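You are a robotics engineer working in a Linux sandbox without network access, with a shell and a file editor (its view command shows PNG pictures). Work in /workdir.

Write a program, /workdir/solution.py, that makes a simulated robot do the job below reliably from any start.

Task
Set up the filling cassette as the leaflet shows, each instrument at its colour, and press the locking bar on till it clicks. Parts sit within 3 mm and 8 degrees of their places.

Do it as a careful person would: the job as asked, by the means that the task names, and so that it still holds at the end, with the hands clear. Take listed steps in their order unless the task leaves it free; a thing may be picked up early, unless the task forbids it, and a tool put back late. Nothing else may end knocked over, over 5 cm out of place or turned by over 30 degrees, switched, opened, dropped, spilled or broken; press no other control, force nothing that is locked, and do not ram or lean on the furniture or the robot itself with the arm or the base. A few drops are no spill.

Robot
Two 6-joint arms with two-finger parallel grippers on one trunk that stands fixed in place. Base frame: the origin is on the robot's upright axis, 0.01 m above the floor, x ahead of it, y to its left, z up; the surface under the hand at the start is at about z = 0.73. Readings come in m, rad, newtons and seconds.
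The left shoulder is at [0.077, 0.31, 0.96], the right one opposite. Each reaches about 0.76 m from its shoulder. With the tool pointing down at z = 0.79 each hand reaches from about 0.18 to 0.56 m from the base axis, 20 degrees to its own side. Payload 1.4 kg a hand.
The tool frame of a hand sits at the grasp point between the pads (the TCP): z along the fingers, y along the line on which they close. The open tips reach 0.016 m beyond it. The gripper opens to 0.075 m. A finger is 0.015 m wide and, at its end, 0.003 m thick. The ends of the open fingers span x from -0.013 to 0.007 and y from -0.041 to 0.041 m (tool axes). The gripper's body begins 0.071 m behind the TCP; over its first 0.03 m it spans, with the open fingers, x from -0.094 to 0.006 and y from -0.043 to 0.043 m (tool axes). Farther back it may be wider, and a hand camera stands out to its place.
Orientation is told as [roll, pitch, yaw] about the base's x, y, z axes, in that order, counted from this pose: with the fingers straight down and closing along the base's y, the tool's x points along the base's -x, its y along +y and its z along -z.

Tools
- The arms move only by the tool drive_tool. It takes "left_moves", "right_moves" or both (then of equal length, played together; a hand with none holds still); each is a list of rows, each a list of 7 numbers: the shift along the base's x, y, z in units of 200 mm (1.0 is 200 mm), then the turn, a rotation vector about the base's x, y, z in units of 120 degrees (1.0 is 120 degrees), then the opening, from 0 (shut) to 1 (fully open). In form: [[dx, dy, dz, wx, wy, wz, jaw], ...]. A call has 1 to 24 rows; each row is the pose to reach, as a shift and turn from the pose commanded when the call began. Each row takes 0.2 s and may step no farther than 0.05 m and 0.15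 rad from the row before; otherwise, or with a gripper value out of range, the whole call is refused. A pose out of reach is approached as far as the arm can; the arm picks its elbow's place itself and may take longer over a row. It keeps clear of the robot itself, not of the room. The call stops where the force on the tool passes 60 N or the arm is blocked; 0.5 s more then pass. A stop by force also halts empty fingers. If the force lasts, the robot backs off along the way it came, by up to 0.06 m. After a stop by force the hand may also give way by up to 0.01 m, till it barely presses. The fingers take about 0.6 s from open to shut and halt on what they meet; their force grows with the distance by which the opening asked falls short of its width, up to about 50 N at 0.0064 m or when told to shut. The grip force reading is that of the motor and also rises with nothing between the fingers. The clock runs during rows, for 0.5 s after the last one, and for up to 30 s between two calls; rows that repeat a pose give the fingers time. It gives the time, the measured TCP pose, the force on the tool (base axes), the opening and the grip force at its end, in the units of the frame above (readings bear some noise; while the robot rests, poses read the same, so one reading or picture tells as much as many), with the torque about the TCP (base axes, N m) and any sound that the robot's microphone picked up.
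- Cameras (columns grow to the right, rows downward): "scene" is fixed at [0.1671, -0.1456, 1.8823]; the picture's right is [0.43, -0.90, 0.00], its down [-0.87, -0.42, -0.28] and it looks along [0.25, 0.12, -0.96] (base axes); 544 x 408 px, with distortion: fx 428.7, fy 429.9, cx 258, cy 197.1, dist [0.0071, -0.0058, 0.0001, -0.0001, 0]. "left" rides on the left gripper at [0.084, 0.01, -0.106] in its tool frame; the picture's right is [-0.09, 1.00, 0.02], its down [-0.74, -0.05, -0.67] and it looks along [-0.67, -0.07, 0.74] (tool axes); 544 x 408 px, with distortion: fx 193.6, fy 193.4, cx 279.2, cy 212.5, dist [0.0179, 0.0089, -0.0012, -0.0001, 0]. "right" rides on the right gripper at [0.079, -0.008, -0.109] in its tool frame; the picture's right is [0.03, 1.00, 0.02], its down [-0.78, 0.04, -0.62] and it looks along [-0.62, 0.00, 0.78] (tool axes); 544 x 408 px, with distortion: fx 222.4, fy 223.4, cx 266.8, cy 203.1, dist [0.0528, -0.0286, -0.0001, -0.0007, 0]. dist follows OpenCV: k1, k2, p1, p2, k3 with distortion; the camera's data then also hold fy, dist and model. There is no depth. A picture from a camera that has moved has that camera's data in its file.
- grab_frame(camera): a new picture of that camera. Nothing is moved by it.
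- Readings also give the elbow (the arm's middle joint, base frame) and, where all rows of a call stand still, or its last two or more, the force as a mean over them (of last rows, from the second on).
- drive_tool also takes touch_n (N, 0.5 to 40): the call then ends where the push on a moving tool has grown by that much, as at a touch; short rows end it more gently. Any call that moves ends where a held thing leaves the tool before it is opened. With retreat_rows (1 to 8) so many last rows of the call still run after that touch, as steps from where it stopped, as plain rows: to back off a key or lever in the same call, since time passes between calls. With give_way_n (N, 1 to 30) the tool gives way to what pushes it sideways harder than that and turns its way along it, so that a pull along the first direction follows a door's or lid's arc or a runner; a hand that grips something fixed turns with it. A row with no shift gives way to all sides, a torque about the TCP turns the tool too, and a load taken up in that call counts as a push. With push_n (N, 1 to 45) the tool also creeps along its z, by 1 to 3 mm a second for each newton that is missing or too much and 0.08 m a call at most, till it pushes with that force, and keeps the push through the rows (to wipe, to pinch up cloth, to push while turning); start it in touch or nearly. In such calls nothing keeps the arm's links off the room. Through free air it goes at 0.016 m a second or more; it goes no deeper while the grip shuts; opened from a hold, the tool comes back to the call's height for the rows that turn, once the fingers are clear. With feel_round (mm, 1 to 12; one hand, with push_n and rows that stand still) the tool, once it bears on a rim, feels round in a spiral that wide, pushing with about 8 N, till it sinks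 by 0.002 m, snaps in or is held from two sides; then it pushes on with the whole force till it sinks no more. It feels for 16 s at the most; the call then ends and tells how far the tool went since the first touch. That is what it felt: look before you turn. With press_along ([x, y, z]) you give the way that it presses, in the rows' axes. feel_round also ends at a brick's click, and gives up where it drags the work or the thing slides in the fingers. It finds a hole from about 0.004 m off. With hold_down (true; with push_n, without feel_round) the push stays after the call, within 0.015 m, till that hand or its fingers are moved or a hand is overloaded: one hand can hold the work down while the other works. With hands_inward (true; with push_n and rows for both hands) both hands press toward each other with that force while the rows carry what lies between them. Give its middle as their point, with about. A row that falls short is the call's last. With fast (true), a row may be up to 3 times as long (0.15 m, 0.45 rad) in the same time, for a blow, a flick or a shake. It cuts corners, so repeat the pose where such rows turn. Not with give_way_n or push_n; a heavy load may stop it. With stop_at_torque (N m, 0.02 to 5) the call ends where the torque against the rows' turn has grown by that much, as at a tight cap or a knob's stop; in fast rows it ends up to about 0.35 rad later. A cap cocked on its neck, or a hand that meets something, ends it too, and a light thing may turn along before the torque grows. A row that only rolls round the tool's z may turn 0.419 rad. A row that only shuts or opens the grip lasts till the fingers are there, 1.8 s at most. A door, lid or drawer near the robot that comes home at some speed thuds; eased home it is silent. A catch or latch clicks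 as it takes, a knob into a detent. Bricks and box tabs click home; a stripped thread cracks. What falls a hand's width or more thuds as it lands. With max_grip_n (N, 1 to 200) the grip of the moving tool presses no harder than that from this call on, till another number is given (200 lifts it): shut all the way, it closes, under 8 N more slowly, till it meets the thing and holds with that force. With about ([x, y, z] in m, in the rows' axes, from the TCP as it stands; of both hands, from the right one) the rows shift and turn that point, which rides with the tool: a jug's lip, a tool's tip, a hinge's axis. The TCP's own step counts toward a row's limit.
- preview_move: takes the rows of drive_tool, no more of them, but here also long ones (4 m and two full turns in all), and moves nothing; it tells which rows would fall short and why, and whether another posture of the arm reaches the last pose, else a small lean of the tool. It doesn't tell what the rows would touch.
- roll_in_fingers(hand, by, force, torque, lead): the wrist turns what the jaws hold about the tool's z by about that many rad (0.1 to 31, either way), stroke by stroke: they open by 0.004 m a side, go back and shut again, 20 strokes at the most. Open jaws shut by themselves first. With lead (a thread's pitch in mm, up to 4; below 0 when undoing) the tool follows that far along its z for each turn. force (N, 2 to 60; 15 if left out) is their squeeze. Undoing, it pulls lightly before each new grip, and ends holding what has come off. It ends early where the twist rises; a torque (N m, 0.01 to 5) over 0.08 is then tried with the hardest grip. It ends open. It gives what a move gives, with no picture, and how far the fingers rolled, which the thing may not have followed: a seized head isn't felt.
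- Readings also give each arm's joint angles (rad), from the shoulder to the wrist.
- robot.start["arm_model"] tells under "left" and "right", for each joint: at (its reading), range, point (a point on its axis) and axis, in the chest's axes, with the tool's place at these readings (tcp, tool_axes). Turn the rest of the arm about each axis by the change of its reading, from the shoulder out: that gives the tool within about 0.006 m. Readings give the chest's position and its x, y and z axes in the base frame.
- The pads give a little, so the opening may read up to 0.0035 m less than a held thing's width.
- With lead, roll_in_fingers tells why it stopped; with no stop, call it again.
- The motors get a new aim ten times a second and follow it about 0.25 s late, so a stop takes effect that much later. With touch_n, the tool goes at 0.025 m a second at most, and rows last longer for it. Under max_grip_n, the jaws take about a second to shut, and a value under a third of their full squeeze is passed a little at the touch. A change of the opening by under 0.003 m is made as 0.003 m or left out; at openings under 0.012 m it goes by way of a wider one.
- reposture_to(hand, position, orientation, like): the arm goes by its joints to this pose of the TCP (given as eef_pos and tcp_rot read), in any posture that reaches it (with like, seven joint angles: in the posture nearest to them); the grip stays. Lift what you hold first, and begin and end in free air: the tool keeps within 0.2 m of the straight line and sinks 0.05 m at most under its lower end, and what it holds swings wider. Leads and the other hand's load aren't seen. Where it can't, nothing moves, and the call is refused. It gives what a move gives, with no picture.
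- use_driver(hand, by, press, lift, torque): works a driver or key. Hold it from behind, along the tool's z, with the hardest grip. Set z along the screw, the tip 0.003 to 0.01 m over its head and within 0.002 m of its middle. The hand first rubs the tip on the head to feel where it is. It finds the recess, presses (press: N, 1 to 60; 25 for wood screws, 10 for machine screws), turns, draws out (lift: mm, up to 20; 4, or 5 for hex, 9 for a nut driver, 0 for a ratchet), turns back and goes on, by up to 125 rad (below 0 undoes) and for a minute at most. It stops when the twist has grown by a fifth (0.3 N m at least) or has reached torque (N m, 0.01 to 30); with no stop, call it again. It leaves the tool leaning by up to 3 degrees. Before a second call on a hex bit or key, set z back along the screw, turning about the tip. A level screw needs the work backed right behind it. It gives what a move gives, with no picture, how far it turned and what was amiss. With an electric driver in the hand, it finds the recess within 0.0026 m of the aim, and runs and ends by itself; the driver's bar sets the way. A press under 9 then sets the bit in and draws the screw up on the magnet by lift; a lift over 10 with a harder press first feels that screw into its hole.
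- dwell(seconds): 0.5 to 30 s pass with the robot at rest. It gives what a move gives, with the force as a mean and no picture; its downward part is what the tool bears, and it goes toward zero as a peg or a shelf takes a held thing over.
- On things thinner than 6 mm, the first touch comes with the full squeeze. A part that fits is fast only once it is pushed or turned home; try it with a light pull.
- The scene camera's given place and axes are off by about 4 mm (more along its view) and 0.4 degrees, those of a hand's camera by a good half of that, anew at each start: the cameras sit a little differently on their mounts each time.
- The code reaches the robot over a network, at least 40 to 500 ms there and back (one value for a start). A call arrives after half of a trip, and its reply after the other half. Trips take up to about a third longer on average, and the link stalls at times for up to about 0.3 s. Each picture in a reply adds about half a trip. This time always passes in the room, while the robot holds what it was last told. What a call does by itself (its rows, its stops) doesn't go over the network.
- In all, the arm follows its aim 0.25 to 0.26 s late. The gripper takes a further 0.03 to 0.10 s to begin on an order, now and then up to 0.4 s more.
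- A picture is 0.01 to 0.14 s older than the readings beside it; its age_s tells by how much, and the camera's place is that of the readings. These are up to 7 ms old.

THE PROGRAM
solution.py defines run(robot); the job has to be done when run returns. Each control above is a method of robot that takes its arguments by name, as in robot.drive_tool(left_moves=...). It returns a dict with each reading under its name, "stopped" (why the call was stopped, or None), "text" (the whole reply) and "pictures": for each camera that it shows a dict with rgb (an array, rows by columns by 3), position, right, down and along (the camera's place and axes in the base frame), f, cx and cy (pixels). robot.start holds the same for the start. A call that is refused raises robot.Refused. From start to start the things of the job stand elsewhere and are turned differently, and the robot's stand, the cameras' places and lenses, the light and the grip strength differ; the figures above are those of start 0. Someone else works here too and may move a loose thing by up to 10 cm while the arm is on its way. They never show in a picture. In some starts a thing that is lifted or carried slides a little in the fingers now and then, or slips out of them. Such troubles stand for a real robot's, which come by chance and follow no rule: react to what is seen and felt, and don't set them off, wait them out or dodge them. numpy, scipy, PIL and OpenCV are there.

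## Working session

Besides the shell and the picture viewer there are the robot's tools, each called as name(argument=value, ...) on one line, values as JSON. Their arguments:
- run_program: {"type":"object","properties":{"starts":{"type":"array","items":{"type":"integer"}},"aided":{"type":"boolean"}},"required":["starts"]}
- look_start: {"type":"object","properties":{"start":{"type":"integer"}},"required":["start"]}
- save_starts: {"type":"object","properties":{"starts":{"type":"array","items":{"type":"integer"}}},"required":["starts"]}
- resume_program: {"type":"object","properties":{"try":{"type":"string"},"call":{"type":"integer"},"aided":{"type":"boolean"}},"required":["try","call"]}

Start 0 reads:
clock: 0.0
left_eef_pos: [0.2686, 0.4497, 0.9831]
left_tcp_rot: [0.011, 0.0, 0.004]
left_contact_force: [-0.4, 0.5, 0.4]
left_torque: [0.01, -0.03, 0.01]
left_finger_gap: 0.075
left_grip_force: 0.0
left_joint angles: [-0.531, 0.077, 0.0, 1.735, 1.326, 1.58, -0.527]
left_elbow: [0.0949, 0.3202, 1.223]
right_eef_pos: [0.3687, -0.2084, 0.9495]
right_tcp_rot: [0.009, -0.003, 0.005]
right_contact_force: [-0.2, -0.6, -0.5]
right_torque: [0.02, 0.01, -0.01]
right_finger_gap: 0.075
right_grip_force: 0.1
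right_joint angles: [0.251, 0.354, 0.0, 1.527, 1.255, 1.564, 0.246]
right_elbow: [0.1682, -0.2719, 1.2081]
chest position: [0.0001, 0.0, 0.9601]
chest axes: [[1.0, 0.0, 0.0], [0.0, 1.0, 0.0], [0.0, 0.0, 1.0]]
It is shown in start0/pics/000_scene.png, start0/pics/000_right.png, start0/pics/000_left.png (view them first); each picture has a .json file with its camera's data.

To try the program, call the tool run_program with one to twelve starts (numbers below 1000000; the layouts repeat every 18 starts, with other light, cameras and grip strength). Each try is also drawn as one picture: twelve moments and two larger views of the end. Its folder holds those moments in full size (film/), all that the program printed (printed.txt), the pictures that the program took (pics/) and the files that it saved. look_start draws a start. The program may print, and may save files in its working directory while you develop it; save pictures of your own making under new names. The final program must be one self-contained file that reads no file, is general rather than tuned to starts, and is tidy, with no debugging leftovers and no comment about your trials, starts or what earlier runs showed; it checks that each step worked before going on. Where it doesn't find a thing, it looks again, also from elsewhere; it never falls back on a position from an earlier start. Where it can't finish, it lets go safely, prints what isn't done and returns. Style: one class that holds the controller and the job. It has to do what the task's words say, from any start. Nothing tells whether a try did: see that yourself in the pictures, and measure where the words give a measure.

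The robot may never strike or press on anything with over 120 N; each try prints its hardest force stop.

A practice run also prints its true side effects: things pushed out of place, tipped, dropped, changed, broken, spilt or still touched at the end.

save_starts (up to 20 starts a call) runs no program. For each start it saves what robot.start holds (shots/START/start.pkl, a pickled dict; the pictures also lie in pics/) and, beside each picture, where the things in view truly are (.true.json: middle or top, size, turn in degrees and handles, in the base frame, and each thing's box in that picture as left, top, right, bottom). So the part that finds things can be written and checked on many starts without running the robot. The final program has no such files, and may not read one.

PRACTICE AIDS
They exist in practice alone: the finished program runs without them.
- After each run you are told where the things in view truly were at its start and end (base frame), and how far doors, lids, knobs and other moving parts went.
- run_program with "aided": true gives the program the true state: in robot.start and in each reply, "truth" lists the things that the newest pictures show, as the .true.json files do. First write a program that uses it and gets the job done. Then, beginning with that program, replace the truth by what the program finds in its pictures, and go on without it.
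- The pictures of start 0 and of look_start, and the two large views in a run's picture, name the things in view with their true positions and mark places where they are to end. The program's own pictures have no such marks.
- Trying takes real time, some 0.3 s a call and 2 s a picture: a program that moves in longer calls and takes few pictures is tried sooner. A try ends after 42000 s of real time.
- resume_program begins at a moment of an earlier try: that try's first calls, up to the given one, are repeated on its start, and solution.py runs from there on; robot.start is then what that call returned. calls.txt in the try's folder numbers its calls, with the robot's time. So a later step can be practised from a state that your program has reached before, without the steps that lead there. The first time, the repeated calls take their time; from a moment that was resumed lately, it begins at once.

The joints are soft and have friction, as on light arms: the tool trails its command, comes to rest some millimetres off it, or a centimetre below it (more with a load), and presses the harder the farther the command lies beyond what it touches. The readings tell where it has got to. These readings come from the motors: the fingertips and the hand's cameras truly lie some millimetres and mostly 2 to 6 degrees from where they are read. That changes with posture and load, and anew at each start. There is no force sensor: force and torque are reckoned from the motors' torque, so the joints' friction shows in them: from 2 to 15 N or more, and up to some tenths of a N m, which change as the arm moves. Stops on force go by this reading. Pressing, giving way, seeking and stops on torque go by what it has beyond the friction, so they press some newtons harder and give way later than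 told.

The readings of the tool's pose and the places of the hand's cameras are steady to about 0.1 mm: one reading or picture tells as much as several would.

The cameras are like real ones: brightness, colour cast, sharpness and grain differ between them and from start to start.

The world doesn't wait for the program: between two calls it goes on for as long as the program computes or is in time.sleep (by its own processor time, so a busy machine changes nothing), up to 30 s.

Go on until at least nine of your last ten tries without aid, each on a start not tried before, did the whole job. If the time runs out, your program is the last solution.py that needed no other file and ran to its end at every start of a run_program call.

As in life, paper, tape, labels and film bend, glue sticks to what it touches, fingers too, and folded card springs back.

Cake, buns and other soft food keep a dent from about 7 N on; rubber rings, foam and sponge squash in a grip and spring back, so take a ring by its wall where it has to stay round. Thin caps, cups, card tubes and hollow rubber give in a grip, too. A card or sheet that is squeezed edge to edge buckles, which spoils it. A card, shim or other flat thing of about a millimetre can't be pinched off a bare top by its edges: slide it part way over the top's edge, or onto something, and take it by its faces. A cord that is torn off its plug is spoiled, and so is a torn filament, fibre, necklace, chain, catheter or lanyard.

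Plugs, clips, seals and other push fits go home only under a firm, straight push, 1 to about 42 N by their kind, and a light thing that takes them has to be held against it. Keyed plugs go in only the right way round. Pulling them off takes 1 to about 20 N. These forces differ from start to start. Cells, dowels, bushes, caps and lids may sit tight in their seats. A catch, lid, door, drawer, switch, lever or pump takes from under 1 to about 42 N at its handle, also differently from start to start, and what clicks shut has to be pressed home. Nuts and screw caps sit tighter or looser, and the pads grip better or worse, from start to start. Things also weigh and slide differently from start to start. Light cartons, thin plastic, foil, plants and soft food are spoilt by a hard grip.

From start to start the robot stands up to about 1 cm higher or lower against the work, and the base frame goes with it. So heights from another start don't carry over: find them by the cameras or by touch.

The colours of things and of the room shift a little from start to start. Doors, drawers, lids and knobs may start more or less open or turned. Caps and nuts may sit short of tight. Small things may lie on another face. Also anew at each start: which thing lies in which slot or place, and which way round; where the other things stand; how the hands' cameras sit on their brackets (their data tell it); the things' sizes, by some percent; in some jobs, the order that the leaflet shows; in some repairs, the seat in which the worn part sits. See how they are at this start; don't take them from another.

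```bash
cd /workdir; ls -laR . | head -50; cat start0/pics/*.json; nproc; python3 -c "import cv2, scipy, numpy; print(cv2.__version__, scipy.__version__, numpy.__version__)"
```

```text
.:
total 16
drwxr-xr-x  4 agent agent 4096 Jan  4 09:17 .
drwxr-xr-x 22 root  root  4096 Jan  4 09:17 ..
drwxr-xr-x  2 agent agent 4096 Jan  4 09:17 pics
drwxr-xr-x  3 agent agent 4096 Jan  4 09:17 start0

./pics:
total 8
drwxr-xr-x 2 agent agent 4096 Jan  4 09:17 .
drwxr-xr-x 4 agent agent 4096 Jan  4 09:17 ..

./start0:
total 12
drwxr-xr-x 3 agent agent 4096 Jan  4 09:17 .
drwxr-xr-x 4 agent agent 4096 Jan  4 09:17 ..
drwxr-xr-x 2 agent agent 4096 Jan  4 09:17 pics

./start0/pics:
total 1032
drwxr-xr-x 2 agent agent   4096 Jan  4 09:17 .
drwxr-xr-x 3 agent agent   4096 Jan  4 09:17 ..
-rw-r--r-- 1 agent agent    276 Jan  1  1970 000_left.json
-rw-r--r-- 1 agent agent 325667 Jan  1  1970 000_left.png
-rw-r--r-- 1 agent agent    279 Jan  1  1970 000_right.json
-rw-r--r-- 1 agent agent 352054 Jan  1  1970 000_right.png
-rw-r--r-- 1 agent agent    276 Jan  1  1970 000_scene.json
-rw-r--r-- 1 agent agent 353745 Jan  1  1970 000_scene.png
{"position": [0.1853, 0.4586, 1.089], "right": [0.082, 0.9965, -0.0096], "down": [0.7418, -0.0546, 0.6684], "along": [0.6656, -0.062, -0.7438], "f": 193.6, "cx": 279.2, "cy": 212.5, "fy": 193.4, "dist": [0.0179, 0.0089, -0.0012, -0.0001, 0], "model": "radial", "age_s": 0.039}{"position": [0.289, -0.2174, 1.0586], "right": [-0.0336, 0.9993, -0.0151], "down": [0.7795, 0.0357, 0.6254], "along": [0.6255, 0.0092, -0.7801], "f": 222.4, "cx": 266.8, "cy": 203.1, "fy": 223.4, "dist": [0.0528, -0.0286, -0.0001, -0.0007, 0], "model": "radial", "age_s": 0.043}{"position": [0.1671, -0.1456, 1.8823], "right": [0.432, -0.9019, 0.0], "down": [-0.8671, -0.4153, -0.2751], "along":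 [0.2481, 0.1189, -0.9614], "f": 428.7, "cx": 258.0, "cy": 197.1, "fy": 429.9, "dist": [0.0071, -0.0058, 0.0001, -0.0001, 0], "model": "radial", "age_s": 0.03}2
4.12.0 1.16.1 2.3.5
```

View /workdir/start0/pics/000_scene.png

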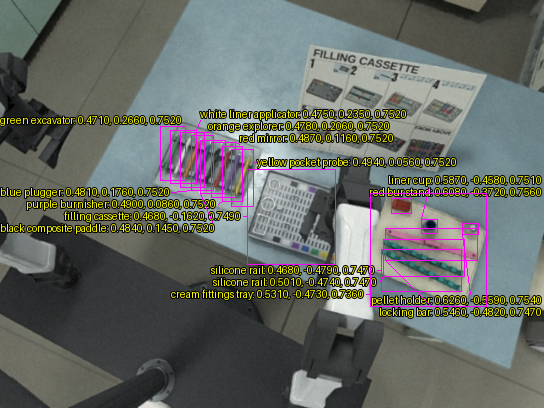

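View /workdir/start0/pics/000_right.png

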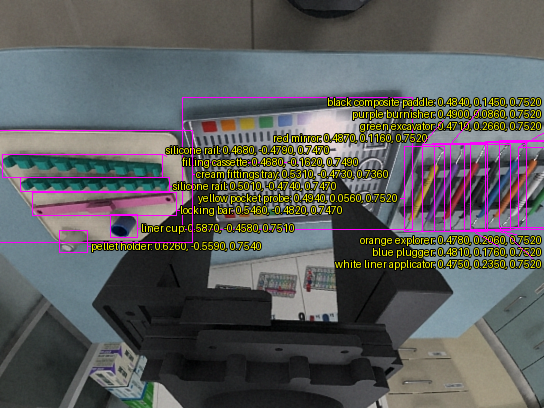

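View /workdir/start0/pics/000_left.png

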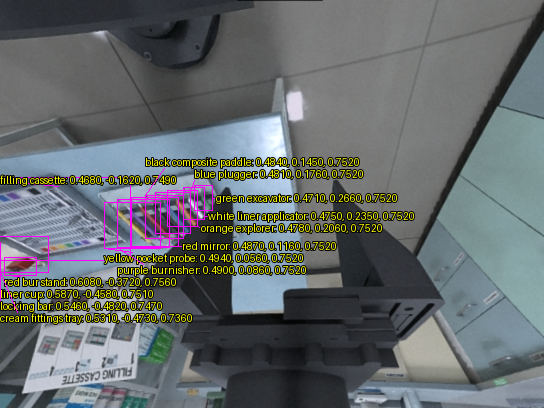

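save_starts(starts=[0,1,2,3,4,5,6,7,8,9,10,11,12,13,14,15,16,17])

```text
shots/0: start.pkl, pics/000_scene.true.json, pics/000_right.true.json, pics/000_left.true.json
shots/1: start.pkl, pics/000_scene.true.json, pics/000_right.true.json, pics/000_left.true.json
shots/2: start.pkl, pics/000_scene.true.json, pics/000_right.true.json, pics/000_left.true.json
shots/3: start.pkl, pics/000_scene.true.json, pics/000_right.true.json, pics/000_left.true.json
shots/4: start.pkl, pics/000_scene.true.json, pics/000_right.true.json, pics/000_left.true.json
shots/5: start.pkl, pics/000_scene.true.json, pics/000_right.true.json, pics/000_left.true.json
shots/6: start.pkl, pics/000_scene.true.json, pics/000_right.true.json, pics/000_left.true.json
shots/7: start.pkl, pics/000_scene.true.json, pics/000_right.true.json, pics/000_left.true.json
shots/8: start.pkl, pics/000_scene.true.json, pics/000_right.true.json, pics/000_left.true.json
shots/9: start.pkl, pics/000_scene.true.json, pics/000_right.true.json, pics/000_left.true.json
shots/10: start.pkl, pics/000_scene.true.json, pics/000_right.true.json, pics/000_left.true.json
shots/11: start.pkl, pics/000_scene.true.json, pics/000_right.true.json, pics/000_left.true.json
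shots/12: start.pkl, pics/000_scene.true.json, pics/000_right.true.json, pics/000_left.true.json
shots/13: start.pkl, pics/000_scene.true.json, pics/000_right.true.json, pics/000_left.true.json
shots/14: start.pkl, pics/000_scene.true.json, pics/000_right.true.json, pics/000_left.true.json
shots/15: start.pkl, pics/000_scene.true.json, pics/000_right.true.json, pics/000_left.true.json
shots/16: start.pkl, pics/000_scene.true.json, pics/000_right.true.json, pics/000_left.true.json
shots/17: start.pkl, pics/000_scene.true.json, pics/000_right.true.json, pics/000_left.true.json
```

look_start(start=0)

```text
clock: 0.0
left_eef_pos: [0.2686, 0.4497, 0.9831]
left_tcp_rot: [0.011, 0.0, 0.004]
left_contact_force: [-0.4, 0.5, 0.4]
left_torque: [0.01, -0.03, 0.01]
left_finger_gap: 0.075
left_grip_force: 0.0
left_joint angles: [-0.531, 0.077, 0.0, 1.735, 1.326, 1.58, -0.527]
left_elbow: [0.0949, 0.3202, 1.223]
right_eef_pos: [0.3687, -0.2084, 0.9495]
right_tcp_rot: [0.009, -0.003, 0.005]
right_contact_force: [-0.2, -0.6, -0.5]
right_torque: [0.02, 0.01, -0.01]
right_finger_gap: 0.075
right_grip_force: 0.1
right_joint angles: [0.251, 0.354, 0.0, 1.527, 1.255, 1.564, 0.246]
right_elbow: [0.1682, -0.2719, 1.2081]
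chest position: [0.0001, 0.0, 0.9601]
chest axes: [[1.0, 0.0, 0.0], [0.0, 1.0, 0.0], [0.0, 0.0, 1.0]]
pictures: runs/002_start0/pics/000_scene.png, runs/002_start0/pics/000_right.png, runs/002_start0/pics/000_left.png
```

```bash
cd /workdir; ls -R shots/0 runs; cat shots/0/pics/000_scene.true.json; python3 -c "
import pickle
d=pickle.load(open('shots/0/start.pkl','rb'))
for k,v in d.items():
    if k!='pictures': print(k,v)
for k,v in d['pictures'].items(): print(k,{a:(b if a!='rgb' else b.shape) for a,b in v.items()})
"
```

```text
runs:
002_start0

runs/002_start0:
pics

runs/002_start0/pics:
000_left.json
000_left.png
000_right.json
000_right.png
000_scene.json
000_scene.png

shots/0:
pics
start.pkl

shots/0/pics:
000_left.json
000_left.png
000_left.true.json
000_right.json
000_right.png
000_right.true.json
000_scene.json
000_scene.png
000_scene.true.json
{"time_s": 0.0, "things": [{"name": "filling cassette", "centre": [0.468, -0.162, 0.749], "size": [0.301, 0.197, 0.037], "yaw": 98.0, "tilt": 0, "foot_top_z": [0.73, 0.767], "box": [247, 169, 335, 264]}, {"name": "silicone rail", "centre": [0.468, -0.479, 0.747], "size": [0.216, 0.012, 0.021], "yaw": 89.0, "tilt": 0, "foot_top_z": [0.736, 0.757], "box": [381, 249, 461, 291]}, {"name": "silicone rail", "centre": [0.501, -0.474, 0.747], "size": [0.216, 0.012, 0.021], "yaw": 93.0, "tilt": 0, "foot_top_z": [0.736, 0.757], "box": [383, 239, 464, 276]}, {"name": "red mirror", "centre": [0.487, 0.116, 0.752], "size": [0.021, 0.171, 0.01], "yaw": -84.0, "tilt": 5, "foot_top_z": [0.746, 0.758], "box": [211, 142, 235, 197]}, {"name": "orange explorer", "centre": [0.478, 0.206, 0.752], "size": [0.013, 0.173, 0.01], "yaw": -84.0, "tilt": 5, "foot_top_z": [0.746, 0.758], "box": [180, 132, 204, 187]}, {"name": "yellow pocket probe",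 "centre": [0.494, 0.056, 0.752], "size": [0.017, 0.173, 0.01], "yaw": -84.0, "tilt": 6, "foot_top_z": [0.746, 0.758], "box": [231, 149, 253, 206]}, {"name": "green excavator", "centre": [0.471, 0.266, 0.752], "size": [0.011, 0.168, 0.01], "yaw": -84.0, "tilt": 6, "foot_top_z": [0.746, 0.758], "box": [160, 126, 185, 180]}, {"name": "blue plugger", "centre": [0.481, 0.176, 0.752], "size": [0.011, 0.168, 0.01], "yaw": -84.0, "tilt": 6, "foot_top_z": [0.746, 0.758], "box": [191, 135, 213, 190]}, {"name": "purple burnisher", "centre": [0.49, 0.086, 0.752], "size": [0.011, 0.168, 0.01], "yaw": -84.0, "tilt": 6, "foot_top_z": [0.746, 0.758], "box": [222, 146, 242, 201]}, {"name": "white liner applicator", "centre": [0.475, 0.235, 0.752], "size": [0.011, 0.17, 0.01], "yaw": -84.0, "tilt": 6, "foot_top_z": [0.746, 0.758], "box": [170, 130, 196, 183]}, {"name": "black composite paddle", "centre": [0.484, 0.145, 0.752], "size": [0.01, 0.166, 0.01], "yaw": -84.0, "tilt": 6, "foot_top_z": [0.746, 0.758], "box": [200, 140, 225, 193]}, {"name": "red bur stand", "centre": [0.608, -0.372, 0.756], "size": [0.025, 0.046, 0.039], "yaw": 10.0, "tilt": 0, "foot_top_z": [0.736, 0.776], "box": [391, 198, 411, 213]}, {"name": "liner cup", "centre": [0.587, -0.458, 0.751], "size": [0.031, 0.031, 0.029], "yaw": -168.0, "tilt": 0, "foot_top_z": [0.736, 0.765], "box": [421, 219, 437, 233]}, {"name": "pellet holder", "centre": [0.626, -0.559, 0.754], "size": [0.025, 0.025, 0.036], "yaw": -9.0, "tilt": 0, "foot_top_z": [0.736, 0.773], "box": [462, 223, 478, 234]}, {"name": "locking bar", "centre": [0.546, -0.482, 0.747], "size": [0.243, 0.017, 0.021], "yaw": 99.0, "tilt": 0, "foot_top_z": [0.736, 0.757], "box": [385, 228, 477, 260]}, {"name": "cream fittings tray", "centre": [0.531, -0.473, 0.736], "size":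 [0.279, 0.223, 0.011], "yaw": -87.0, "tilt": 0, "foot_top_z": [0.73, 0.741], "box": [370, 193, 486, 306]}]}stopped None
text clock: 0.0
left_eef_pos: [0.2686, 0.4497, 0.9831]
left_tcp_rot: [0.011, 0.0, 0.004]
left_contact_force: [-0.4, 0.5, 0.4]
left_torque: [0.01, -0.03, 0.01]
left_finger_gap: 0.075
left_grip_force: 0.0
left_joint angles: [-0.531, 0.077, 0.0, 1.735, 1.326, 1.58, -0.527]
left_elbow: [0.0949, 0.3202, 1.223]
right_eef_pos: [0.3687, -0.2084, 0.9495]
right_tcp_rot: [0.009, -0.003, 0.005]
right_contact_force: [-0.2, -0.6, -0.5]
right_torque: [0.02, 0.01, -0.01]
right_finger_gap: 0.075
right_grip_force: 0.1
right_joint angles: [0.251, 0.354, 0.0, 1.527, 1.255, 1.564, 0.246]
right_elbow: [0.1682, -0.2719, 1.2081]
chest position: [0.0001, 0.0, 0.9601]
chest axes: [[1.0, 0.0, 0.0], [0.0, 1.0, 0.0], [0.0, 0.0, 1.0]]
clock 0.0
left_eef_pos [0.2686, 0.4497, 0.9831]
left_tcp_rot [0.011, 0.0, 0.004]
left_contact_force [-0.4, 0.5, 0.4]
left_torque [0.01, -0.03, 0.01]
left_finger_gap 0.075
left_grip_force 0.0
left_joint angles [-0.531, 0.077, 0.0, 1.735, 1.326, 1.58, -0.527]
left_elbow [0.0949, 0.3202, 1.223]
right_eef_pos [0.3687, -0.2084, 0.9495]
right_tcp_rot [0.009, -0.003, 0.005]
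right_contact_force [-0.2, -0.6, -0.5]
right_torque [0.02, 0.01, -0.01]
right_finger_gap 0.075
right_grip_force 0.1
right_joint angles [0.251, 0.354, 0.0, 1.527, 1.255, 1.564, 0.246]
right_elbow [0.1682, -0.2719, 1.2081]
chest position [0.0001, 0.0, 0.9601]
chest axes [[1.0, 0.0, 0.0], [0.0, 1.0, 0.0], [0.0, 0.0, 1.0]]
arm_model {'left': {'at': [-0.53058, 0.0761, 0.00017, 1.73433, 1.32593, 1.579, -0.52657], 'range': [[-2.58309, 3.01942], [-1.53589, 2.05949], [0.0, 0.0], [0.03491, 3.05433], [-1.53589, 1.53589], [0.03491, 3.10669], [-2.05949, 2.05949]], 'point': [[0.06, 0.3, -0.0409], [0.0773, 0.3101, 0.0], [0.0773, 0.3101, 0.0], [0.0946, 0.3203, 0.2632], [0.3121, 0.4479, 0.2634], [0.3465, 0.4681, 0.1896], [0.3125, 0.4485, 0.1541]], 'axis': [[0.0, 0.0, -1.0], [-0.506, 0.8625, 0.0], [0.0, 0.0, 0.0], [-0.506, 0.8625, 0.0], [-0.506, 0.8625, 0.0], [0.8625, 0.506, 0.0053], [-0.0004, -0.0097, 1.0]], 'slides': [False, False, False, False, False, False, False], 'tcp': [0.2685, 0.4496, 0.0231], 'tool_axes': [[-1.0, -0.004, -0.0004], [-0.004, 0.9999, 0.0097], [0.0004, 0.0097, -1.0]]}, 'right': {'at': [0.25133, 0.3543, 0.0, 1.52699, 1.25437, 1.56399, 0.24644], 'range': [[-2.58309, 3.01942], [-1.53589, 2.05949], [0.0, 0.0], [0.03491, 3.05433], [-1.53589, 1.53589], [0.03491, 3.10669], [-2.05949, 2.05949]], 'point': [[0.06, -0.3, -0.0409], [0.0794, -0.295, 0.0], [0.0794, -0.295, 0.0], [0.1681, -0.2722, 0.2476], [0.4118, -0.2097, 0.2299], [0.4505, -0.1998, 0.1561], [0.4124, -0.2093, 0.1206]], 'axis': [[0.0, 0.0, 1.0], [-0.2487, 0.9686, 0.0], [0.0, 0.0, 0.0], [-0.2487, 0.9686, 0.0], [-0.2487, 0.9686, 0.0], [-0.9686, -0.2487, -0.0059], [0.004, 0.0081, -1.0]], 'slides': [False, False, False, False, False, False, False], 'tcp': [0.3689, -0.2084, -0.0106], 'tool_axes': [[-1.0, -0.0048, -0.0041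], [-0.0049, 1.0, 0.0081], [0.004, 0.0081, -1.0]]}}
scene {'position': array([ 0.1671, -0.1456,  1.8823]), 'right': array([ 0.432 , -0.9019,  0.    ]), 'down': array([-0.8671, -0.4153, -0.2751]), 'along': array([ 0.2481,  0.1189, -0.9614]), 'f': 428.7, 'cx': 258.0, 'cy': 197.1, 'fy': 429.9, 'dist': array([ 0.0071, -0.0058,  0.0001, -0.0001,  0.    ]), 'model': 'radial', 'age_s': 0.03, 'rgb': (408, 544, 3)}
right {'position': array([ 0.289 , -0.2174,  1.0586]), 'right': array([-0.0336,  0.9993, -0.0151]), 'down': array([0.7795, 0.0357, 0.6254]), 'along': array([ 0.6255,  0.0092, -0.7801]), 'f': 222.4, 'cx': 266.8, 'cy': 203.1, 'fy': 223.4, 'dist': array([ 0.0528, -0.0286, -0.0001, -0.0007,  0.    ]), 'model': 'radial', 'age_s': 0.043, 'rgb': (408, 544, 3)}
left {'position': array([0.1853, 0.4586, 1.089 ]), 'right': array([ 0.082 ,  0.9965, -0.0096]), 'down': array([ 0.7418, -0.0546,  0.6684]), 'along': array([ 0.6656, -0.062 , -0.7438]), 'f': 193.6, 'cx': 279.2, 'cy': 212.5, 'fy': 193.4, 'dist': array([ 0.0179,  0.0089, -0.0012, -0.0001,  0.    ]), 'model': 'radial', 'age_s': 0.039, 'rgb': (408, 544, 3)}
```

```bash
cd /workdir; mkdir -p v; python3 -c "
import cv2,numpy as np
im=cv2.imread('shots/0/pics/000_scene.png')
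cv2.imwrite('v/a.png',cv2.resize(im[20:330,130:530],None,fx=4,fy=4,interpolation=cv2.INTER_CUBIC))
im=cv2.imread('shots/0/pics/000_right.png')
cv2.imwrite('v/b.png',cv2.resize(im,None,fx=3,fy=3,interpolation=cv2.INTER_CUBIC))
for j in range(2):
  ims=[cv2.imread(f'shots/{i}/pics/000_scene.png') for i in range(j*9,j*9+9)]
  cv2.imwrite(f'v/m{j}.png',np.vstack([np.hstack(ims[i*3:i*3+3]) for i in range(3)]))
"
```

```text
(no output)
```

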